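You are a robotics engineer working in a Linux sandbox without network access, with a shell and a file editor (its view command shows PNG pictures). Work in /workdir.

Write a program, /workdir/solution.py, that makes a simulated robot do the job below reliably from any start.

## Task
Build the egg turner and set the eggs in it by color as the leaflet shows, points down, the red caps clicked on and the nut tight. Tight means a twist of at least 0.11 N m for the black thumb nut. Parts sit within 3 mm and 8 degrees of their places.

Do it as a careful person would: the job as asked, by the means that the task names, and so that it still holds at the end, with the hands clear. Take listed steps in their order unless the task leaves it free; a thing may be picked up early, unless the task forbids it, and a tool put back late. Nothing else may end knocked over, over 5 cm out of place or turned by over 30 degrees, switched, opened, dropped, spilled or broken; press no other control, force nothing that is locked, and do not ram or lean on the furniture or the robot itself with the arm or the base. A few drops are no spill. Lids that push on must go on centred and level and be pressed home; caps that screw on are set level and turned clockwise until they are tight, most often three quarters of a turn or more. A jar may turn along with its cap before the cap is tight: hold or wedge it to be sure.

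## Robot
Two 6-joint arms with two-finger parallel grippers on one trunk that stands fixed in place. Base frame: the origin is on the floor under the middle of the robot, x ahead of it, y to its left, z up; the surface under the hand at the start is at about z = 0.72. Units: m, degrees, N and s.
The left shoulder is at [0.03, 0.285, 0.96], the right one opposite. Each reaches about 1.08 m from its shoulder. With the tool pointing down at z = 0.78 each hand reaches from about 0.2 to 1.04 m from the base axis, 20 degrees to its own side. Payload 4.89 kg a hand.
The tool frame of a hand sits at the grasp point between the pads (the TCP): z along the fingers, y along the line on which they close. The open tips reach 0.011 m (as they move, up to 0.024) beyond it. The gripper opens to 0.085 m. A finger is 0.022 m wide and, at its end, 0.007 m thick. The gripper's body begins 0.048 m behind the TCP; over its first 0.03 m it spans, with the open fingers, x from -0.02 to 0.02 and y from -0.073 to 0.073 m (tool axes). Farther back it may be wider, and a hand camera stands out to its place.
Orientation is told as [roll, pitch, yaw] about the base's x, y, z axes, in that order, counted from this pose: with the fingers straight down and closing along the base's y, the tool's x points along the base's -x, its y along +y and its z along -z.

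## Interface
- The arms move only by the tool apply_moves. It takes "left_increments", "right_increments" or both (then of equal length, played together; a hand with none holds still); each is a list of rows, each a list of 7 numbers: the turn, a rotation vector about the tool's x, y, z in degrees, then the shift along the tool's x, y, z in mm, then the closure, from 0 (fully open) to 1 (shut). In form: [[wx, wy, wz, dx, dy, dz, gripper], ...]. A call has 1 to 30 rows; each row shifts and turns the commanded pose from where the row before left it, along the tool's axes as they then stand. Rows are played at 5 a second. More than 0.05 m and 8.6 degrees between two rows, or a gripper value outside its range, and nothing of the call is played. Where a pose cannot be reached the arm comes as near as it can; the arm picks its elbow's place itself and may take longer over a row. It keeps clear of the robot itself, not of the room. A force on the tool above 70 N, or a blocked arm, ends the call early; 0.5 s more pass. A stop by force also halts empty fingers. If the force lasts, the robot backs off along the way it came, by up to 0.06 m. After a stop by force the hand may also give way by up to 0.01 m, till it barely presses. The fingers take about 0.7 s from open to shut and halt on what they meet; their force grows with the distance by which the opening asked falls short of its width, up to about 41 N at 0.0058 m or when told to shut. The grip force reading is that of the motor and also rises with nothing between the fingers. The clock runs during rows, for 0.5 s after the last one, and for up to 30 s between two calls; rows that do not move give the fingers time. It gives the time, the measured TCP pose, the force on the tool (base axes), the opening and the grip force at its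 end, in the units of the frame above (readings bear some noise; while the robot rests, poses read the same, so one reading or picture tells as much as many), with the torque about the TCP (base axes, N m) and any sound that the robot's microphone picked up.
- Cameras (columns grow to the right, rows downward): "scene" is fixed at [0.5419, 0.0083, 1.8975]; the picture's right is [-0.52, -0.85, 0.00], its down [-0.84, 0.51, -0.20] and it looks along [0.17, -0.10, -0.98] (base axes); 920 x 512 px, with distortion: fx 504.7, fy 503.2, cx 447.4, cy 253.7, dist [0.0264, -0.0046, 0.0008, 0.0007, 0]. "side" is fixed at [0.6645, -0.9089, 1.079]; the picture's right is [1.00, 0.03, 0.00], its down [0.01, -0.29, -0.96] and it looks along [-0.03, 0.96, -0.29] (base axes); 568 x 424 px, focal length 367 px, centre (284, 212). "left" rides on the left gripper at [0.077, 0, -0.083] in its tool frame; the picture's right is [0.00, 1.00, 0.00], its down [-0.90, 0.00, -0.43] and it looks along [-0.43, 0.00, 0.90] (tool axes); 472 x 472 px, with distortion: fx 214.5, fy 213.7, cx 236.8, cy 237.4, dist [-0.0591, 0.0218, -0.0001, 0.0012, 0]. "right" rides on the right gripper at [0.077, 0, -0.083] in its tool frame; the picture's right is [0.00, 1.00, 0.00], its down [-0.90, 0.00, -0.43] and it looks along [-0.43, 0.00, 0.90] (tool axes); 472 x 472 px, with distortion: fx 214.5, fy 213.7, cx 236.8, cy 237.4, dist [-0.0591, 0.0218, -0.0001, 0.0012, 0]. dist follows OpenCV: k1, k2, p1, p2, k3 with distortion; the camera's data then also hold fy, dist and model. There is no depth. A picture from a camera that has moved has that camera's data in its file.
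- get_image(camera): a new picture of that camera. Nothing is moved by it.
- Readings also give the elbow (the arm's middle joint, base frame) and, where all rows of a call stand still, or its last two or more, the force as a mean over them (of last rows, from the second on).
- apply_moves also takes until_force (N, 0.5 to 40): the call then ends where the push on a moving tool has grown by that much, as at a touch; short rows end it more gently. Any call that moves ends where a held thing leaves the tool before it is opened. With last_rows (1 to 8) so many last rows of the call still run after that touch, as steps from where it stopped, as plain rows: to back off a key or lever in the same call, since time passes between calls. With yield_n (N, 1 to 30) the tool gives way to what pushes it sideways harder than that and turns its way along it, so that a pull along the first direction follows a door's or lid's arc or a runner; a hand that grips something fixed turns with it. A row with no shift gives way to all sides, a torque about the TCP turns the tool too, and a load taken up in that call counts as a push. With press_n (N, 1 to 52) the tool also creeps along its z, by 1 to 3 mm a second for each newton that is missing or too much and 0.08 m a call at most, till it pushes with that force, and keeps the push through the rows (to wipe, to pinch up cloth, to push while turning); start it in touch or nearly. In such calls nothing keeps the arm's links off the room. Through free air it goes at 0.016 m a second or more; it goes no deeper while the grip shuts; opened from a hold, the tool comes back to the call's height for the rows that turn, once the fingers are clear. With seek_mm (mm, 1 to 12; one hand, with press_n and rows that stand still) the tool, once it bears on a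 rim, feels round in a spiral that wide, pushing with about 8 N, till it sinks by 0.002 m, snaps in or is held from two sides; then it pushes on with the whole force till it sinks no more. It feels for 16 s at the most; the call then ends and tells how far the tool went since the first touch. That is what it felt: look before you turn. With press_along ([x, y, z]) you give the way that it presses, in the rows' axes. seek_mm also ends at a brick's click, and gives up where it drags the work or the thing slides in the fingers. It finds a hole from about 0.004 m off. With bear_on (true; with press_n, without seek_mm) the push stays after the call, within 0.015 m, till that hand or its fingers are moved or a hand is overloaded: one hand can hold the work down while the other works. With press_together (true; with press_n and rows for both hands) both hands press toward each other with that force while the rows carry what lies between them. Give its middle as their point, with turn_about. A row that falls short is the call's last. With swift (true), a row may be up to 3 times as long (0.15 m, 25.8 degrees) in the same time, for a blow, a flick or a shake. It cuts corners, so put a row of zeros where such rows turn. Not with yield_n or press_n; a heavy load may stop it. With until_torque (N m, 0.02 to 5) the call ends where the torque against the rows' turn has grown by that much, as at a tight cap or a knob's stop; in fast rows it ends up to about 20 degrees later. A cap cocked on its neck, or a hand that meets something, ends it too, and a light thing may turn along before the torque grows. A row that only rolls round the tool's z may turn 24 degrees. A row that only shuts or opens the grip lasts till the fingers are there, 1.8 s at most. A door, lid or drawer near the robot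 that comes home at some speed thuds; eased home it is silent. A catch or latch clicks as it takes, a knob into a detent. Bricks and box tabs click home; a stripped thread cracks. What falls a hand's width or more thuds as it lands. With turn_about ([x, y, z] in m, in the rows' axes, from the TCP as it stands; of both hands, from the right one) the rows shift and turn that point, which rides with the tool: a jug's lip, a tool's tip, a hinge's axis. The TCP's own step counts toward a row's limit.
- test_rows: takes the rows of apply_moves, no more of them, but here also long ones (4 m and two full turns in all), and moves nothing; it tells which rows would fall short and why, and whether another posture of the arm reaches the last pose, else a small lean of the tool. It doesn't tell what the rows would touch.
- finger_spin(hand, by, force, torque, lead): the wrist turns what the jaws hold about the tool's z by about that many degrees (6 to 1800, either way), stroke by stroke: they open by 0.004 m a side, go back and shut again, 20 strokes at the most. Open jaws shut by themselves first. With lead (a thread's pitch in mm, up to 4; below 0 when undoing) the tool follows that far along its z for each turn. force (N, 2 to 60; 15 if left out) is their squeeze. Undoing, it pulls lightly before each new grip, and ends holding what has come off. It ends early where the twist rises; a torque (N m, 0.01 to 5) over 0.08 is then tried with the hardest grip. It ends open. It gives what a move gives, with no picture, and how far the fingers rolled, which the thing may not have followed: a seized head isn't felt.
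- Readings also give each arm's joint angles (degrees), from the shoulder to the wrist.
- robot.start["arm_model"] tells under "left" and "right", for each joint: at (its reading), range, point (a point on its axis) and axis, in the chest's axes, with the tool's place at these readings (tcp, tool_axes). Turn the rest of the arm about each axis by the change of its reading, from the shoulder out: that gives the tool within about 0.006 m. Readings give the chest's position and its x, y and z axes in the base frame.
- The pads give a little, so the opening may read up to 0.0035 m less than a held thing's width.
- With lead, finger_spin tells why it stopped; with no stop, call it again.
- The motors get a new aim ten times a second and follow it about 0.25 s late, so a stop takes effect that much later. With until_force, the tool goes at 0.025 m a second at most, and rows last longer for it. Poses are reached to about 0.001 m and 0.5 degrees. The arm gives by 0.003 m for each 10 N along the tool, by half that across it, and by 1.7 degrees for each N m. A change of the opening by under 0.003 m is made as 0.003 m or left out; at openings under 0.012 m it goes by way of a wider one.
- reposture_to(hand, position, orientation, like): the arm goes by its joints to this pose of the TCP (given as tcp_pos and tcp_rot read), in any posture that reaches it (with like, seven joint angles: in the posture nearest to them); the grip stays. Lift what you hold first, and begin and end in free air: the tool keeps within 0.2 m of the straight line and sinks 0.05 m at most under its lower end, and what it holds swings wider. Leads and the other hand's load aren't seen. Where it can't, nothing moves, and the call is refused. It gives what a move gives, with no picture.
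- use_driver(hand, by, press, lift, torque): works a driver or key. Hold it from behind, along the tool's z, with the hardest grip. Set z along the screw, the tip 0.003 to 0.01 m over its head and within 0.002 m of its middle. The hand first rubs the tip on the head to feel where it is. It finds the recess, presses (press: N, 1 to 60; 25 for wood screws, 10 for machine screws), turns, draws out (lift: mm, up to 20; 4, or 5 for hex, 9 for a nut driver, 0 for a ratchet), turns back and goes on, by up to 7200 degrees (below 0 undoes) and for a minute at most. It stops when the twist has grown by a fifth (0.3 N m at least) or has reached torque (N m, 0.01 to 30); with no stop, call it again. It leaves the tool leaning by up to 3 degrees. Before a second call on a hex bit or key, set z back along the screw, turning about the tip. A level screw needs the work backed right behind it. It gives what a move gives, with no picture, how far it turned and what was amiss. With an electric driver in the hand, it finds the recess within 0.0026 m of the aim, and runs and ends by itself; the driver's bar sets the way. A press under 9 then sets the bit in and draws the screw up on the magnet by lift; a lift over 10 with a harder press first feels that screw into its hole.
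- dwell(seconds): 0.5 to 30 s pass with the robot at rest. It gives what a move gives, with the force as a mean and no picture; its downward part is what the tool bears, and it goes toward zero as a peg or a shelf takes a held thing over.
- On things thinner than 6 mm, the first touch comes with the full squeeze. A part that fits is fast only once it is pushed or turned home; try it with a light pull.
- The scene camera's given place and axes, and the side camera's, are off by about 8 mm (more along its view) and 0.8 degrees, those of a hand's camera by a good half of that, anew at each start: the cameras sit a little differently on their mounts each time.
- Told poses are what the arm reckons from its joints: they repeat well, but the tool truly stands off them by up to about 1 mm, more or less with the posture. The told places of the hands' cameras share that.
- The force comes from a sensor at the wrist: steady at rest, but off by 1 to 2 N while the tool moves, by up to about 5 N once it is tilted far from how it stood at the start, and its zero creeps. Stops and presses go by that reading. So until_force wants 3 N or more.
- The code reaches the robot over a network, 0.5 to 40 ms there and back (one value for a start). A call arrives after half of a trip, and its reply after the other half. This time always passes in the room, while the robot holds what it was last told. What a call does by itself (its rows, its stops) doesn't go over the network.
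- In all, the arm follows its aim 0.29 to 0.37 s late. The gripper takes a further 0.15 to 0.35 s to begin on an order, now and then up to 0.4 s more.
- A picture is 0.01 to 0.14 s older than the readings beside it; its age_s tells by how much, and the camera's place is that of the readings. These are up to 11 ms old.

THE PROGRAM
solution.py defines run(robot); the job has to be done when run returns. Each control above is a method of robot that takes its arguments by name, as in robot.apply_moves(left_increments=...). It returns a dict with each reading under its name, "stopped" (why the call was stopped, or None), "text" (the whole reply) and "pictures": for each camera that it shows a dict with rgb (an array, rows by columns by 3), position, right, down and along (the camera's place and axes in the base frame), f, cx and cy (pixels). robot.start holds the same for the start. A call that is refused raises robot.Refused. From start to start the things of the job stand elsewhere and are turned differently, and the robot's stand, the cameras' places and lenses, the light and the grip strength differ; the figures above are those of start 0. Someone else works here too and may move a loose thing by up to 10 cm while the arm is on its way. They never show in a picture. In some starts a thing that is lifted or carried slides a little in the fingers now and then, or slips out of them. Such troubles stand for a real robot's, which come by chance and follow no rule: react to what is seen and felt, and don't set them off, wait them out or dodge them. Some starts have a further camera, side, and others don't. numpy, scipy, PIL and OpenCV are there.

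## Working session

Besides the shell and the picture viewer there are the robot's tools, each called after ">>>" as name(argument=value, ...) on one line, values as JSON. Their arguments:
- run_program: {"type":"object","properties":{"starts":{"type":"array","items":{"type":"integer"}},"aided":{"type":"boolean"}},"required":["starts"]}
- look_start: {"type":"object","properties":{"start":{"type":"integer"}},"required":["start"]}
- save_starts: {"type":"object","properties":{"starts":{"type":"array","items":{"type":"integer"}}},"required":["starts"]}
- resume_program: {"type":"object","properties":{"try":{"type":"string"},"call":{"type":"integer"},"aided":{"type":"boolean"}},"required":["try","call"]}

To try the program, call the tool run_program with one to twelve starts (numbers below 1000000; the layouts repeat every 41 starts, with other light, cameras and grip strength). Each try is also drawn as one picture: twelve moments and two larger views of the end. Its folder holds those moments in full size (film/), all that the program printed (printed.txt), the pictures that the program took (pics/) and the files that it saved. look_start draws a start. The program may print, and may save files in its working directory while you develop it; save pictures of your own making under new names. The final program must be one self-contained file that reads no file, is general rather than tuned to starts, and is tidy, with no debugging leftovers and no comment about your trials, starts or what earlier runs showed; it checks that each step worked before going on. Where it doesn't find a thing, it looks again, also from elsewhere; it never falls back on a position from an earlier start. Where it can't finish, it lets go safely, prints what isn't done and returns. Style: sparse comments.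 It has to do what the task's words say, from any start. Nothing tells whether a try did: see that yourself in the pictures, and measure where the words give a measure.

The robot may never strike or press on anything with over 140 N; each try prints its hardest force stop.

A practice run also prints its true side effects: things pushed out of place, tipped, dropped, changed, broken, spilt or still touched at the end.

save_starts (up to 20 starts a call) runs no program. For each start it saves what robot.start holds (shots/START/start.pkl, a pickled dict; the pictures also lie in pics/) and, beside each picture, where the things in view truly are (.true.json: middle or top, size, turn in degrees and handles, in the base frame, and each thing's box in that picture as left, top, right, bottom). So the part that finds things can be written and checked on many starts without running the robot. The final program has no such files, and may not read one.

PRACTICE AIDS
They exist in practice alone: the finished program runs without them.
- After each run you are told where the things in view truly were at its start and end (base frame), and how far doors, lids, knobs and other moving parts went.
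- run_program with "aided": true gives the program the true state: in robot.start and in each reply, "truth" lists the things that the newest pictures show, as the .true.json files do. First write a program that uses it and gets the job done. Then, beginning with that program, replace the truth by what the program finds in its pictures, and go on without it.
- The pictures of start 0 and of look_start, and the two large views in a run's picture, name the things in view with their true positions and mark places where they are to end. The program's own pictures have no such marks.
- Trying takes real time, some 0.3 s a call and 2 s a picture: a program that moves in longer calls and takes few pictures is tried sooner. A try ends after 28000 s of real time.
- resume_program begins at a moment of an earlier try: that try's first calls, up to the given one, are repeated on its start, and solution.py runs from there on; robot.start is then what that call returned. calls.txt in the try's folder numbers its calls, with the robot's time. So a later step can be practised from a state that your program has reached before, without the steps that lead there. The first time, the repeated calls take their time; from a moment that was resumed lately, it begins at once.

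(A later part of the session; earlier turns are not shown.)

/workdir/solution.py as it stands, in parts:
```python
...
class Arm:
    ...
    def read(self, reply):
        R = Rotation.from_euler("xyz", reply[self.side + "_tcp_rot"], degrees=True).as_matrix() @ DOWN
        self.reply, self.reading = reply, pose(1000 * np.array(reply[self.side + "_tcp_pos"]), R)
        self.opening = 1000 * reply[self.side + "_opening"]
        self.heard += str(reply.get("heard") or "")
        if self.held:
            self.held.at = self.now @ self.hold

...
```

```bash
cd /workdir; cat src/c_vision.py
```

```text
# ---------------------------------------------------------------- pictures

MOUNT = pose((77, 0, -83), Rotation.from_euler("xyz", [-25.5, 0, 90], degrees=True).as_matrix())

# Against the table's wood: log red/green, log blue/green, their spread, and the range of log brightness.
TINTS = {"wood": (0.02, -0.02, 0.14, -1.6, 0.8), "grey": (-0.33, 0.48, 0.15, -3.0, 2.0),
         "blue": (-0.68, 0.62, 0.14, -0.3, 2.0), "navy": (-0.9, 1.2, 0.2, -2.2, -0.3),
         "red": (0.9, 0.25, 0.22, -2.4, 0.0), "board": (0.25, 0.27, 0.15, -2.6, -1.1),
         "yellow": (-0.03, -0.75, 0.22, -1.2, 1.2)}


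class Camera:
    """What is known of one hand's camera: how it truly sits on its mount and how it shows the wood."""

    def __init__(self):
        self.fix, self.wood = np.eye(4), np.array([0.4, -0.54])


class View:
    def __init__(self, picture, camera, opening):
        self.image = np.asarray(picture["rgb"]).astype(np.float32)
        self.size = np.array(self.image.shape[1::-1])
        axes = np.array([picture["right"], picture["down"], picture["along"]], float).T
        self.told = pose(1000 * np.array(picture["position"]), Rotation.from_matrix(axes).as_matrix())
        self.f = np.array([picture["f"], picture.get("fy", picture["f"])], float)
        self.c = np.array([picture["cx"], picture["cy"]], float) - 0.5
        self.dist = np.array(picture.get("dist", np.zeros(5)), float)
        self.camera, self.opening = camera, opening
        self.tool = self.told @ inv(MOUNT)
        self.tints, self.maps, self.depths = self.against_wood(), {}, {}

    @property
    def at(self):
        return self.told @ self.camera.fix

    @property
    def eye(self):
        return self.at[:3, 3]

    def against_wood(self):
        logs = np.log(cv2.GaussianBlur(self.image, (0, 0), 0.7) + 4)
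        tints = np.dstack([logs[..., 0] - logs[..., 1], logs[..., 2] - logs[..., 1], logs[..., 1]])
        some = tints[::3, ::3].reshape(-1, 3)
        wood = np.r_[self.camera.wood, np.percentile(some[:, 2], 90) - 0.9]
        for reach in (0.3, 0.2, 0.12):
            near = (norm(some[:, :2] - wood[:2]) < reach) & (some[:, 2] > 3.2)
            if near.mean() > 0.02:
                wood = np.median(some[near], 0)
        self.camera.wood = (self.camera.wood + wood[:2]) / 2
        return tints - wood.astype(np.float32)

    def colour(self, name):
        """For each pixel, how likely it shows that colour."""
        if not self.maps:
            a, b, light = np.moveaxis(self.tints, 2, 0)
            costs = np.array([((a - ta) ** 2 + (b - tb) ** 2) / spread ** 2
                              + ((light - np.clip(light, low, high)) / 0.2) ** 2
                              for ta, tb, spread, low, high in TINTS.values()])
            odds = np.exp((costs.min(0) - costs) / 3)
            self.maps = dict(zip(TINTS, odds / odds.sum(0)))
            self.maps["white"] = self.maps["grey"] * np.clip((light + 0.8) / 0.7, 0, 1)
            self.maps["black"] = self.maps["grey"] * np.clip((0.4 - light) / 0.6, 0, 1)
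            self.maps["any"] = 1 - self.maps["wood"]
            warmth = cv2.GaussianBlur(a + 0.35 * b + 0.05 * light, (0, 0), 1.0)
            self.maps["brown"] = self.maps["wood"] * np.clip(warmth / 0.11, 0, 1)
        return self.maps[name]

    def pixels(self, P):
        """Pixels of points given in the camera's frame."""
        x, y = (P[:, :2] / np.maximum(P[:, 2:], 1e-3)).T
        k1, k2, p1, p2, k3 = self.dist
        r = np.minimum(x * x + y * y, 4.0)
        gain = 1 + r * (k1 + r * (k2 + r * k3))
        bent = np.stack([x * gain + 2 * p1 * x * y + p2 * (r + 2 * x * x),
                         y * gain + 2 * p2 * x * y + p1 * (r + 2 * y * y)], 1)
        return bent * self.f + self.c

    def project(self, P):
        return self.pixels(apply(inv(self.at), np.atleast_2d(P)))

    def rays(self, uv):
        K = np.array([[self.f[0], 0, self.c[0]], [0, self.f[1], self.c[1]], [0, 0, 1]])
        q = cv2.undistortPoints(np.asarray(uv, float).reshape(-1, 1, 2), K, self.dist)[:, 0]
        return unit(np.c_[q, np.ones(len(q))]) @ self.at[:3, :3].T

    def inside(self, uv, margin=4):
        return ((uv > margin) & (uv < self.size - 1 - margin)).all(-1)

    def cover(self, things, grow=1):
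        """A half-size picture of the distance to the nearest of the gripper and the things."""
        width, height = self.size // 2
        depth = np.full((height, width), 1e4, np.float32)
        for shape, at in [(gripper_shape(round(self.opening)), self.tool)] + [(t.shape, t.at) for t in things]:
            key = (id(shape), np.round(inv(self.at) @ at, 4).tobytes())
            if key not in self.depths:
                self.depths = dict(list(self.depths.items())[-40:])
                self.depths[key] = self.depth_of(shape, at, width, height)
            depth = np.minimum(depth, self.depths[key])
        return cv2.erode(depth, np.ones((2 * grow + 1,) * 2, np.uint8))

    def depth_of(self, shape, at, width, height):
        depth = np.full((height, width), 1e4, np.float32)
        for solid, back in zip(shape.solids, shape.backs):
            P = apply(inv(self.at) @ at @ solid.at, solid.corners())
            if P[:, 2].max() < 1:
                continue
            uv = self.pixels(P) / 2
            lo = np.clip(uv.min(0) - 4, 0, (width, height)).astype(int) if P[:, 2].min() > 1 else (0, 0)
            hi = np.clip(uv.max(0) + 5, 0, (width, height)).astype(int) if P[:, 2].min() > 1 else (width, height)
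            window = depth[lo[1]:hi[1], lo[0]:hi[0]]
            if window.size:
                local = back @ inv(at)
                D = self.rays(2 * np.dstack(np.meshgrid(range(lo[0], hi[0]), range(lo[1], hi[1]))))
                t = solid.hit(apply(local, self.eye), D @ local[:3, :3].T)[0]
                np.minimum(window, t.reshape(window.shape), out=window, casting="unsafe")
        return depth

    def shows(self, P, cover):
        """Which points of the room are in the picture and not hidden, and their pixels."""
        local = apply(inv(self.at), P)
        uv = self.pixels(local)
        free = sample(cover, uv / 2, cv2.INTER_NEAREST) > norm(local) - 2.5
        return free & self.inside(uv) & (local[:, 2] > 20), uv


def sample(image, uv, how=cv2.INTER_LINEAR):
    uv = np.asarray(uv, np.float32)
    grid = uv.reshape(-1, 2)
    grid = np.vstack([grid, np.zeros((256 - len(grid) % 256, 2), np.float32)]).reshape(-1, 256, 2)
    out = cv2.remap(image, grid, None, how, borderMode=cv2.BORDER_REPLICATE)
    return out.reshape(-1, *image.shape[2:])[:uv.size // 2].reshape(*uv.shape[:-1], *image.shape[2:])


class Edges:
    """A thing's edges in one view, each paired with the picture's edge nearest across it."""

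    def __init__(self, view, thing, cover, reach):
        self.view, back = view, inv(view.at)
        reach = round(2 * reach) / 2
        P, M, outer = thing.shape.edges(apply(inv(thing.at), view.eye))
        self.count = outer.sum()
        keep = (outer | (reach < 3)) & view.shows(apply(thing.at, P), cover)[0]
        self.points, self.outer = P[keep], outer[keep]
        self.tinted = self.outer & (self.points[:, 2] < thing.kind.steel)
        P, M = apply(back @ thing.at, self.points), M[keep] @ (back @ thing.at)[:3, :3].T
        uv = view.pixels(P)
        along = unit(view.pixels(P + 0.2 * unit(np.cross(M, P))) - uv)
        n = np.stack([-along[:, 1], along[:, 0]], 1)
        n *= np.sign(((view.pixels(P + 0.2 * M) - uv) * n).sum(1))[:, None]
        t = np.arange(-reach - 2, reach + 2.01, 0.5)
        grid = uv[:, None] + t[:, None] * n[:, None]
        profile = sum(sample(view.image, grid + s * along[:, None]) for s in (-0.8, 0, 0.8)) / 3
        slope = 2 * norm(ndimage.gaussian_filter1d(profile, 1.2, axis=1, order=1, mode="nearest"))
        slope *= 120 / (profile.mean((1, 2))[:, None] + 40)
        own = sample(view.colour(thing.kind.colour), grid)
        step = own[:, :-8] - own[:, 8:]
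        if thing.kind.colour == "brown":
            step = np.maximum(step, 0.2 * sample(view.colour("wood"), grid[:, :-8]))
        peak = (slope[:, 4:-4] >= slope[:, 3:-5]) & (slope[:, 4:-4] > slope[:, 5:-3])
        score = np.sqrt(slope[:, 4:-4]) * peak * np.exp(-0.5 * (t[4:-4] / reach) ** 2)
        score *= np.where(self.tinted[:, None], np.clip(step, 0.1, 1), 1)
        rows, k = np.arange(len(P)), score.argmax(1)
        a, b, c = (slope[rows, k + j] for j in (3, 4, 5))
        self.offset = t[k + 4] + 0.25 * np.clip((a - c) / np.minimum(a - 2 * b + c, -1e-6), -1, 1)
        self.found, self.normal = uv + self.offset[:, None] * n, n
        self.strength, self.step = b * (score[rows, k] > 0), step[rows, k]
        self.weight = np.clip(self.strength / 8 - 0.2, 0, 1)
        self.weight = self.weight * np.where(self.tinted, np.clip(2 * self.step, 0.3, 1), 0.5)
        self.weight *= np.minimum(1, thing.shape.step * view.f[0] / norm(P) / 1.5)
        self.scale = np.full(len(P), max(0.35, reach / 4))

    def terms(self, at):
        """Misses in pixels, and their rates for shifts and turns of the thing (room axes) and of the camera."""
        view = self.view
        W = apply(at, self.points)
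        P = apply(inv(view.at), W)
        uv = view.pixels(P)
        g = np.stack([((view.pixels(P + 0.01 * e) - uv) * self.normal).sum(1) * 100 for e in (X, Y, Z)], 1)
        G = g @ view.at[:3, :3].T
        return (((uv - self.found) * self.normal).sum(1), np.hstack([G, np.radians(np.cross(W - at[:3, 3], G))]),
                -np.hstack([g, np.radians(np.cross(P, g))]))


def robust_step(J, miss, weight, prior, gone, scale):
    step = np.zeros(len(gone))
    for _ in range(6):
        w = weight / (1 + ((miss + J @ step) / scale) ** 2)
        H = (J.T * w) @ J + prior
        step = -np.linalg.solve(H, (J.T * w) @ miss + prior @ gone)
    return step


def stiffness(give, axes=np.eye(3)):
    both = np.kron(np.eye(2), axes)
    return both @ np.diag(1 / np.asarray(give, float) ** 2) @ both.T


FLAT = stiffness((30, 30, 0.3, 0.02, 0.02, 30))
LOOSE = stiffness((30, 30, 30, 40, 40, 40))


def reach_in(view, thing, doubt):
    return float(np.clip(doubt * view.f[0] / norm(thing.middle - view.eye), 1.5, 14))


def doubts(doubt):
    return [*np.geomspace(doubt, 1.0, int(np.log(doubt) / 0.45) + 2), 0.8]


class Fit:
    """Moves a copy of the thing, about doubt off, till its edges lie on those in the pictures. Blur makes outlines
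    swell or shrink a little, which is fitted along."""

    def __init__(self, thing, views, prior, doubt, covers):
        self.thing, gone = Thing(thing.kind, thing.at), np.zeros(7)
        prior = linalg.block_diag(prior, 1 / 0.2 ** 2)
        for off in doubts(doubt):
            self.edges = [Edges(v, self.thing, c, reach_in(v, thing, off)) for v, c in zip(views, covers)]
            miss, J, _ = joined(e.terms(self.at) for e in self.edges)
            weight, scale, outer = joined((e.weight, e.scale, e.outer) for e in self.edges)
            miss, J = miss + gone[6] * outer, np.c_[J, outer]
            step = robust_step(J, miss, weight, prior, gone, scale)
            self.thing.at, gone = moved(self.at, step[:6]), gone + step
        miss += J @ step
        tinted, contrast, strength = joined((e.tinted, e.step, e.strength) for e in self.edges)
        good = np.exp(-0.5 * (miss / 0.7) ** 2) * np.clip(strength / 3 - 0.5, 0, 1)
        self.seen = sum(e.outer.sum() / max(e.count, 1) for e in self.edges)
        self.sharp = good[tinted].sum() / (tinted.sum() + 3)
        self.score = (good * np.clip(contrast / 0.35, 0, 1))[tinted].sum() / (tinted.sum() + 3)
        self.cost = weight @ np.log1p((miss / 0.35) ** 2) / max(weight.sum(), 1e-6)

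    @property
    def at(self):
        return self.thing.at


def calibrate(camera, views, frame):
    """Finds how the camera sits, from the frame and the open pads in views at several rolls. Gives the frame's fit."""
    frame, gone = Thing(frame.kind, frame.at), np.zeros(12)
    prior = np.diag(1 / np.array([30, 30, 0.3, 0.01, 0.01, 30, 6, 6, 6, 0.6, 0.6, 0.6]) ** 2)
    gone[2:5] = frame.at[2, 3] - TABLE, *swing(Z, frame.at[:3, 2])[:2]
    gone[6:] = *camera.fix[:3, 3], *turn_of(camera.fix[:3, :3])
    for off in (14, 12, 9, 6, 4, 2.5, 1.5, 1, 1):
        terms = []
        for view in views:
            cover = view.cover([], 2 + 2 * (off > 6))
            edges = Edges(view, frame, cover, reach_in(view, frame, off))
            terms.append((*edges.terms(frame.at), edges.weight, edges.scale))
            if off < 3:
                pads = Edges(view, Thing(PADS, view.tool), np.full_like(cover, 1e4), 1.5 * off)
                miss, J, K = pads.terms(view.tool)
                terms.append((miss, 0 * J, K, 0.4 * pads.weight * pads.outer * (pads.points[:, 2] > -8), pads.scale))
        miss, J, K, weight, scale = joined(terms)
        step = robust_step(np.hstack([J, K]), miss, weight, prior, gone, scale)
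        frame.at, camera.fix, gone = moved(frame.at, step[:6]), camera.fix @ twist(step[6:]), gone + step
    return Fit(frame, views, FLAT, 1.5, [view.cover([]) for view in views])


class Sweep:
    """The views laid onto level planes over a patch of the table, in which to look for a kind of thing."""

    def __init__(self, views, things, lo, hi, cell=3.0):
        self.views, self.lo, self.cell = views, np.asarray(lo, float), cell
        self.xy = np.dstack(np.meshgrid(*(np.arange(a, b, cell) for a, b in zip(lo, hi)), indexing="ij"))
        self.covers, self.planes = [v.cover(things, 2) for v in views], {}

    def layer(self, colour, z):
        """The mean and the least of that colour over the views, less a half; zero where nothing is seen."""
        shape = self.xy.shape[:2]
        if z not in self.planes:
            P = np.c_[self.xy.reshape(-1, 2), np.full(np.prod(shape), TABLE + z)]
            self.planes[z] = [(seen.reshape(shape) * (300 / norm(P - v.eye).reshape(shape)).astype(np.float32) ** 2,
                               uv.reshape(*shape, 2).astype(np.float32))
                              for v, cover in zip(self.views, self.covers) for seen, uv in [v.shows(P, cover)]]
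        weights = np.array([w for w, _ in self.planes[z]])
        values = np.array([cv2.remap(v.colour(colour), uv, None, cv2.INTER_LINEAR) - 0.5
                           for v, (_, uv) in zip(self.views, self.planes[z])])
        total = weights.sum(0)
        least = np.where(weights > 0, values, 0.5).min(0) * (total > 0)
        return ((weights * values).sum(0) / (total + 1e-6)).astype(np.float32), least.astype(np.float32)

    def within(self, corners):
        mask = np.zeros(self.xy.shape[:2], np.uint8)
        cv2.fillConvexPoly(mask, np.round((corners - self.lo)[:, ::-1] / self.cell).astype(np.int32), 1)
        return mask > 0

    def stencil(self, kind, at, z, rim):
        n = int((kind.shape.radius + norm(apply(at, kind.shape.centre)[:2]) + rim) / self.cell) + 2
        xy = np.dstack(np.meshgrid(*[np.arange(-n, n + 1) * self.cell] * 2, indexing="ij")).reshape(-1, 2)
        P = apply(inv(at), np.c_[xy, np.full(len(xy), z)])
        d = kind.shape.distance(P).reshape(2 * n + 1, -1)
        inner = (d < 0.1) & (P[:, 2] < kind.steel).reshape(d.shape)
        gap = cv2.distanceTransform((d >= 0.1).astype(np.uint8), cv2.DIST_L2, 3)
        return inner.astype(np.float32), ((gap > 0) & (gap <= rim / self.cell)).astype(np.float32)

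    def search(self, kind, rests, heights, count, where=None, rim=9.0, span=None, colour=None):
        """The likeliest poses, turned within the span if one is given, best first, each with its match from -1 to 1."""
        layers = [self.layer(colour or kind.colour, z) for z in heights]
        best, poses, which = np.full(self.xy.shape[:2], -2, np.float32), [], np.zeros(self.xy.shape[:2], int)
        for rest in rests:
            stencils = [self.stencil(kind, rest, z, rim) for z in heights]
            inner, outer = (sum(s[k].sum() for s in stencils) for k in (0, 1))
            period = kind.period if abs(rest[2, 2]) > 0.9 else 360
            for yaw in np.arange(*(span or (0, period or 1)), np.clip(600 / kind.shape.radius, 4, 30)):
                score = 0
                for (mean, least), (a, b) in zip(layers, stencils):
                    if a.any():
                        spin = cv2.getRotationMatrix2D((len(a) // 2,) * 2, float(yaw), 1)
                        a, b = (cv2.warpAffine(k, spin, k.shape) for k in (a / inner, b / outer))
                        score = score + cv2.filter2D(mean, -1, a, borderType=cv2.BORDER_CONSTANT) \
                            - cv2.filter2D(least, -1, b, borderType=cv2.BORDER_CONSTANT)
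                which[score > best], best = len(poses), np.maximum(best, score)
                poses.append(flat(0, 0, TABLE, yaw) @ rest)
        if where is not None:
            best[~where] = -2
        apart = 2 * int(min(kind.shape.radius, 30) * 0.8 / self.cell) + 1
        peaks = np.argwhere((best == ndimage.maximum_filter(best, apart)) & (best > 0.1))
        peaks = sorted(map(tuple, peaks), key=lambda p: -best[p])[:count]
        return [(Thing(kind, shifted(poses[which[p]], (*self.xy[p], 0))), float(best[p])) for p in peaks]
```

```bash
cd /workdir; cat src/e_scene.py
```

```text
# ---------------------------------------------------------------- what is on the table

# Per kind: how many there are, the heights at which it is looked for, and the least score of a true match.
LOOKS = {BOARD: (1, (6, 20), 0.3), CRADLE: (3, (6, 40), 0.26), BAR: (1, (6,), 0.4), MOTOR: (1, (20, 40), 0.35),
         CAP: (3, (10,), 0.42), **{kind: (2, (20, 40), 0.48) for kind in EGGS}, NUT: (1, (10,), 0.53)}
LEAST = {FRAME: 0.3, **{kind: look[2] for kind, look in LOOKS.items()}}
HALF_TURN = flat(0, 0, 0, 180)
UPSIDE_DOWN = pose(R=turn(X * 180))
NEAR = stiffness((1.5, 1.5, 1.5, 3, 3, 3))


def pin_shows(at, views, covers):
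    """How clearly a steel pin stands at the +x end of a cradle in that pose."""
    P = apply(at, [(LINK_X, 0, z) for z in np.linspace(50, PIN_TOP - 1, 8)])
    total = count = 0
    for view, cover in zip(views, covers):
        seen, uv = view.shows(P, cover)
        across = np.cross(at[:3, 2], unit(P[0] - view.eye))
        across = unit(across + 0.1 * at[:3, 1] * np.sign(across @ at[:3, 1])) * 6.5
        own, left, right = (sample(view.tints, view.project(P + s * across)) * (1, 1, 0.4) for s in (0, 1, -1))
        steel = 1 - np.maximum(sample(view.colour("yellow"), uv), sample(view.colour("wood"), uv) * 0.7)
        weight = seen / norm(P - view.eye) ** 2
        total, count = total + weight @ (steel * np.minimum(norm(own - left), norm(own - right))), count + weight.sum()
    return total / count if count else None


def pin_first(at, views, covers):
    """Turns a cradle's pose round if its pin shows at the other end."""
    here, there = (pin_shows(T, views, covers) for T in (at, at @ HALF_TURN))
    return at @ HALF_TURN if (0.06 if there is None else there) > (0.4 if here is None else here) else at


def best_fit(thing, views, prior, doubt, covers):
    """Fits a thing; if that turns out poor, also from starts around its pose."""
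    fit = Fit(thing, views, prior, doubt, covers)
    give = 1 / np.sqrt(np.linalg.eigvalsh(prior[:3, :3]))
    starts = []
    if fit.sharp < 0.65 and give[0] > 2:
        loose = np.linalg.eigh(prior[:3, :3])[1].T[give > 2][:2]
        starts = [shifted(thing.at, way * doubt) for way in np.vstack([loose, -loose])]
    if fit.sharp < 0.8 and thing.kind is MOTOR and prior is FLAT and thing.lean < 20:
        starts += [fit.at @ flat(0, 0, 0, yaw) for yaw in range(30, 180, 30)]
    for at in starts:
        other = Fit(Thing(thing.kind, at), views, prior, doubt, covers)
        fit = other if other.score + other.sharp > fit.score + fit.sharp + 0.06 else fit
    return fit


def rough_score(seed, views, covers):
    """How well a thing fits each view on its own, as the cameras disagree till they are calibrated."""
    prior = stiffness((30, 30, 5, 0.8, 0.8, 30))
    fits = [Fit(seed, [v], prior, 16, [c]) for v, c in zip(views, covers) if v.shows(seed.points, c)[0].mean() > 0.4]
    return sum(fit.score * fit.seen for fit in fits) / (sum(fit.seen for fit in fits) + 0.3)


def fit_egg(seed, views, doubt, covers):
    """Tries an egg as it was seeded and, unless that fits well upright, lying every way; then both ways round."""
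    first = Fit(seed, views, LOOSE, doubt + 4, covers)
    if first.score < 0.12:
        return first
    yaws = () if first.score > 0.65 and first.thing.lean < 12 else (0, 60, 120)
    starts = [pose(first.at[:3, 3], turn(Z * yaw) @ turn(Y * 80)) for yaw in yaws]
    at = max([first] + [Fit(Thing(seed.kind, T), views, LOOSE, 7, covers) for T in starts], key=lambda f: f.score).at
    fits = [Fit(Thing(seed.kind, T), views, LOOSE, 2.5, covers) for T in (at, at @ pose(3 * Z) @ UPSIDE_DOWN)]
    sunk = {fit: max(0.0, TABLE - 1.5 - fit.thing.points[:, 2].min()) for fit in fits}
    return min(fits, key=lambda fit: fit.cost + 0.1 * (fit.thing.lean > 150) + 0.05 * sunk[fit])


def tumbled(kind, views, things, around, count=10):
    """Seeds for a thing that may lie in any way near a place: poses that fill the room where all views show its
    colour, found by climbing from many random ones."""
    shape, cell, rng = kind.shape, 4.0, np.random.default_rng(0)
    lo = np.r_[around[:2] - shape.radius - 110, TABLE - cell / 2]
    size = np.ceil(np.r_[[2 * shape.radius + 220] * 2, 160] / cell).astype(int)
    P = lo + cell * np.indices(size).reshape(3, -1).T
    votes = np.zeros(len(P))
    for view in views:
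        seen, uv = view.shows(P, view.cover(things))
        fresh = sample(view.cover([t for t in things if t.kind.colour == kind.colour], 2), uv / 2) > 5e3
        value = sample(view.colour(kind.colour), uv) - 0.4
        votes += seen * np.where(value > 0, value * fresh, 2 * value) / len(views)
    votes[P[:, 2] < TABLE] = -1
    likely = np.flatnonzero(votes > 0.15)
    for thing in things:
        votes[likely[thing.distance(P[likely]) < 0]] = -0.3
    likely = likely[votes[likely] > 0.15]
    if len(likely) < 5:
        return []
    field = ndimage.gaussian_filter(votes.reshape(size), 0.6)
    body = rng.uniform(shape.lo, shape.hi, (3000, 3))
    body = body[(shape.distance(body) < 0) & (body[:, 2] < kind.steel)][:60] - shape.centre

    def fill(p, R):
        index = ((p[:, None] + np.einsum("nij,kj->nki", R, body) - lo) / cell + 0.5).astype(int)
        return field[tuple(np.moveaxis(np.clip(index, 0, size - 1), 2, 0))].mean(1)

    R = Rotation.from_quat(rng.normal(size=(20000, 4)) * np.where(rng.random((20000, 1)) < 0.5, 1, (0.2, 0.2, 1, 1)))
    p = P[rng.choice(likely, len(R))] - R.apply(body[rng.integers(len(body), size=len(R))])
    R = R.as_matrix()
    value = fill(p, R)
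    p, R, value = (each[np.argsort(-value)[:400]] for each in (p, R, value))
    for spread in np.geomspace(5, 0.7, 120):
        w = rng.normal(size=p.shape) * spread / (np.maximum(body.var(0).sum() - body.var(0), 25) ** 0.5 * 1.5)
        q, S = p + rng.normal(size=p.shape) * spread * 0.7, R @ Rotation.from_rotvec(w).as_matrix()
        new = fill(q, S)
        better = new > value
        p[better], R[better], value[better] = q[better], S[better], new[better]
    seeds = []
    for k in np.argsort(-value):
        at = pose(p[k] - R[k] @ shape.centre, R[k])
        if value[k] > 0.05 and len(seeds) < count and not any(alike(kind, at, t.at, 8, 25) for t in seeds):
            seeds.append(Thing(kind, at))
    return seeds


def alike(kind, A, B, distance, degrees):
    """Whether two poses of a thing look the same."""
    if norm(apply(A, kind.shape.centre) - apply(B, kind.shape.centre)) > distance:
        return False
    if not kind.period:
        return angle(A[:3, 2], B[:3, 2]) < degrees
    return any(within(A @ T, B, np.inf, degrees) for T in (np.eye(4), HALF_TURN))


class Scene:
    def __init__(self):
        self.things, self.blocked = [], []
        self.table = self.frame = None

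    def of(self, kind):
        return [t for t in self.things if t.kind is kind and not t.lost]

    def besides(self, *things):
        return [t for t in self.things if not t.lost and t not in things]

    def covers(self, views, *things):
        return [view.cover(self.besides(*things)) for view in views]

    def on_table(self, p, margin=0.0):
        return cv2.pointPolygonTest(self.table, (float(p[0]), float(p[1])), True) >= margin

    def move(self, thing, at):
        """Notes a new pose for a thing, and for all that sits in it."""
        thing.at = at
        if thing.base:
            thing.seat = inv(thing.base.at) @ at
        for rider in self.things:
            if rider.base is thing:
                rider.at = at @ rider.seat

    def find_frame(self, views):
        sweep = Sweep(views, [], (300, -600), (1300, 900), 8.0)
        seeds = [Thing(FRAME, t.at @ flip) for t, _ in sweep.search(FRAME, FRAME.rests, (3, 20, 40), 6, rim=24)
                 for flip in (np.eye(4), HALF_TURN)]
        scores = {seed: rough_score(seed, views, sweep.covers) for seed in seeds}
        self.frame, self.things = None, []
        if max(scores.values(), default=0) > 0.55:
            self.frame = Fit(max(scores, key=scores.get), views, FLAT, 16, sweep.covers).thing
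            self.things.append(self.frame)
        return self.frame

    def calibrate(self, camera, views):
        """Calibrates a camera on the frame, which from afar looks much the same either way round. False if what
        was taken for the frame doesn't bear that out."""
        fit = calibrate(camera, views, self.frame)
        turned = Fit(Thing(FRAME, fit.at @ HALF_TURN), views, FLAT, 3, self.covers(views, self.frame))
        if turned.score > fit.score:
            fit = calibrate(camera, views, turned.thing)
        self.frame.at = fit.at
        return fit.score > 0.5

    def follow(self, base, views):
        """Finds the frame or the board again, with all that sits in it, in case it has been moved."""
        old, best = base.at, Fit(base, views, FLAT, 8, self.covers(views, base))
        if best.sharp < 0.7:
            others = [t for t in self.besides(base) if t.base is not base]
            sweep = Sweep(views, others, old[:2, 3] - 340, old[:2, 3] + 340, 6.0)
            near = norm(sweep.xy - old[:2, 3]) < 170
            seeds = [pair for yaw in yaw_of(old) + np.arange(-45, 45, 10)
                     for pair in sweep.search(base.kind, base.kind.rests, (3,), 2, near, 18, (yaw, yaw + 10), "any")]
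            for seed, _ in sorted(seeds, key=lambda pair: -pair[1])[:8]:
                self.move(base, Fit(seed, views, FLAT, 16, sweep.covers).at)
                best = max(best, Fit(base, views, FLAT, 3, self.covers(views, base)), key=lambda fit: fit.score)
        found = best.score > LEAST[base.kind] and best.seen > 0.4
        self.move(base, best.at if found else old)
        return found

    def find_table(self, views):
        """Finds the table top under the frame, and the leaflet that stands on it. False if no such top shows."""
        middle = self.frame.middle[:2]
        sweep = Sweep(views, self.besides(), middle - (800, 1100), middle + (800, 1100), 6.0)
        tops = sweep.search(TOP, [np.eye(4)], (-0.1,), 1, norm(sweep.xy - middle) < 400, 24, (-8, 9))
        if not tops:
            return False
        corners = TOP.shape.hi * [(1, 1, 0), (-1, 1, 0), (-1, -1, 0), (1, -1, 0)]
        self.table = apply(tops[0][0].at, corners)[:, :2].astype(np.float32)
        seeds = sweep.search(LEAFLET, LEAFLET.rests, (6,), 5, sweep.within(self.table), 18, (-40, 41))
        best = max((Fit(t, views, FLAT, 25, sweep.covers) for t, _ in seeds), key=lambda f: f.score, default=None)
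        if best and best.score > 0.3:
            self.things.append(best.thing)
        return True

    def match(self, seed, views, covers, prior=FLAT, doubt=6):
        """The best fit near a seed, in the views that show it from nearest."""
        order = sorted(range(len(views)), key=lambda k: norm(views[k].eye - seed.middle)
                       + 1000 * (views[k].shows(seed.points, covers[k])[0].mean() < 0.4))
        views, covers = ([each[k] for k in order[:4]] for each in (views, covers))
        if seed.kind in EGGS:
            return fit_egg(seed, views, doubt, covers)
        fit = best_fit(seed, views, prior, doubt, covers) if prior is FLAT else Fit(seed, views, prior, doubt, covers)
        if seed.kind is CRADLE:
            fit.thing.at = pin_first(fit.at, views, covers)
        flipped = Thing(seed.kind, fit.at @ pose(2 * seed.shape.centre) @ UPSIDE_DOWN)
        if seed.kind is NUT and fit.thing.lean > 120:
            fit.thing = flipped
        if seed.kind is CAP and prior is not NEAR:
            fit = max(fit, Fit(flipped, views, prior, 1.5, covers), key=lambda f: f.score - 0.08 * (f.thing.lean > 120))
        return fit

    def missing(self):
        return [kind for kind, (count, _, _) in LOOKS.items() if len(self.of(kind)) < count]

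    def gather(self, views, around=None, hints=()):
        """Looks for whatever is missing, all over the table or around one place. Hints are things as they may lie."""
        lo, hi = self.table.min(0) - 20, self.table.max(0) + 20
        if around is not None:
            lo, hi = around[:2] - 260, around[:2] + 260
        sweep = Sweep(views, self.besides(), lo, hi)
        for kind in self.missing():
            least, fits = LEAST[kind], []
            for found in self.candidates(kind, sweep, around, hints):
                fits = sorted(fits + found, key=lambda pair: -pair[0].score * pair[1])
                self.accept(fits, least if around is None else max(least, 0.6))
                if kind not in self.missing():
                    break
            self.accept(fits, least)

    def candidates(self, kind, sweep, around, hints):
        """Batches of fits, each with how well its seed matched, from the likeliest ways of lying to the oddest."""
        views, covers = sweep.views, self.covers(sweep.views)
        yield [(self.match(t, views, covers, NEAR, 3), 1.0) for t in hints if t.kind is kind]
        for rests in filter(None, (kind.rests[:1], [] if kind in EGGS else kind.rests[1:])):
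            count = LOOKS[kind][0] - len(self.of(kind)) + 4
            seeds = [(self.supported(t), value) for t, value in
                     sweep.search(kind, rests, LOOKS[kind][1], count, sweep.within(self.table)) if value > 0.25]
            yield [(self.match(t, views, covers), value) for t, value in seeds if not self.taken(t)]
            covers = self.covers(views)
        if around is not None and kind is not BOARD:
            seeds = tumbled(kind, views, self.besides(), around, 4 if kind in EGGS else 12)
            yield [(self.match(t, views, covers, LOOSE, 8), 1.0) for t in seeds]

    def accept(self, fits, least):
        for fit, _ in fits:
            thing = fit.thing
            if thing.kind in self.missing() and fit.score >= least and fit.seen > 0.5 and not self.taken(thing):
                self.add(thing)

    def supported(self, seed):
        """Lifts a seed onto the board or the frame's plate, or an egg into the cup under it."""
        for board in self.of(BOARD) if seed.kind in EGGS else ():
            for cup in apply(board.at, [(*xy, EGG_IN_CUP) for xy in CUPS]):
                if norm((cup - seed.middle)[:2]) < 20:
                    return Thing(seed.kind, pose(cup))
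        for base in [self.frame] + self.of(BOARD):
            if base.distance(np.array([[*seed.middle[:2], TABLE + 4]]))[0] < 0:
                return Thing(seed.kind, raised(seed.at, base.shape.solids[0].hi[2]))
        return seed

    def taken(self, thing):
        """Whether a thing can't be there: off the table, in it, in mid-air, or where a known thing is."""
        points, kind = thing.points, thing.kind
        low = points[:, 2].min() - TABLE
        near = [t for t in self.besides() if norm(t.middle - thing.middle) < t.shape.radius + thing.shape.radius]
        if not self.on_table(thing.middle) or low < -5 or min([low] + [t.distance(points).min() for t in near]) > 9:
            return True
        for other in near:
            if other.kind in (CRADLE, MOTOR) and kind in (CAP, NUT) and low > BAR_SEAT:
                continue
            inside = other.distance(thing.middle[None])[0] < min(13, 0.3 * (kind.shape.hi - kind.shape.lo).min())
            if (inside and kind is not CRADLE) or (other.distance(points) < -1).mean() > 0.08 \
                    or (other.kind is kind and alike(kind, other.at, thing.at, 12, 20)):
                return True
        return False

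    def add(self, thing):
        lost = [t for t in self.things if t.lost and t.kind is thing.kind]
        if lost:
            at, thing = thing.at, min(lost, key=lambda t: norm(t.middle - thing.middle))
            thing.lost, thing.base = False, None
            self.move(thing, at)
        else:
            self.things.append(thing)
        for board in self.of(BOARD) if thing.kind in EGGS else ():
            if norm(apply(board.at, [(*xy, EGG_IN_CUP) for xy in CUPS]) - thing.middle).min() < 8:
                thing.base, thing.seat = board, inv(board.at) @ thing.at

    def refit(self, thing, views, prior, doubt):
        """Trims the pose of a thing to close views. False if it doesn't show there, None if they can't tell."""
        covers = self.covers(views, thing)
        fit = best_fit(thing, views, prior, doubt, covers)
        if fit.seen < 0.1:
            return None
        if fit.sharp < (0.45 if fit.score > 0.6 * LEAST[thing.kind] else 0.6):
            return None if thing.kind is BOARD and fit.score > 0.1 else False
        self.move(thing, pin_first(fit.at, views, covers) if thing.kind is CRADLE else fit.at)
        return True
```

```bash
cd /workdir; cat src/*.py > solution.py; python3 -c "
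import ast,collections
ast.parse(open('solution.py').read())
u=[0,1,5,8,9,14,17,19,21,24,25,26,33,39,43,45,47,55,58,67,77,85,89,92,111,112,114,118,125,139,140,143,145,148,150,153,155,157,159,162,165,167,168,170,171,174,177,180,183,193,195,201,210,220,226,228,229,238,243,246,250,253,265,273,278,281,300,1002,1009,1011,1012,1013,1014,1016,1019,1025,1031,1037,1044,1045,1061,1064,1067,1074,1075,1077,1078]
c=collections.Counter(x%41 for x in u); print([(k,c[k]) for k in range(41)])
"; grep -c "open(\|pickle" solution.py; wc -l solution.py; ls runs | tail -3
```

```text
[(0, 3), (1, 3), (2, 2), (3, 2), (4, 3), (5, 2), (6, 3), (7, 3), (8, 2), (9, 2), (10, 2), (11, 1), (12, 2), (13, 2), (14, 2), (15, 1), (16, 2), (17, 3), (18, 1), (19, 4), (20, 2), (21, 2), (22, 1), (23, 1), (24, 2), (25, 3), (26, 2), (27, 3), (28, 1), (29, 3), (30, 3), (31, 1), (32, 4), (33, 2), (34, 1), (35, 2), (36, 4), (37, 1), (38, 1), (39, 3), (40, 0)]
0
2091 solution.py
031_start278
031_start281
031_start300
```

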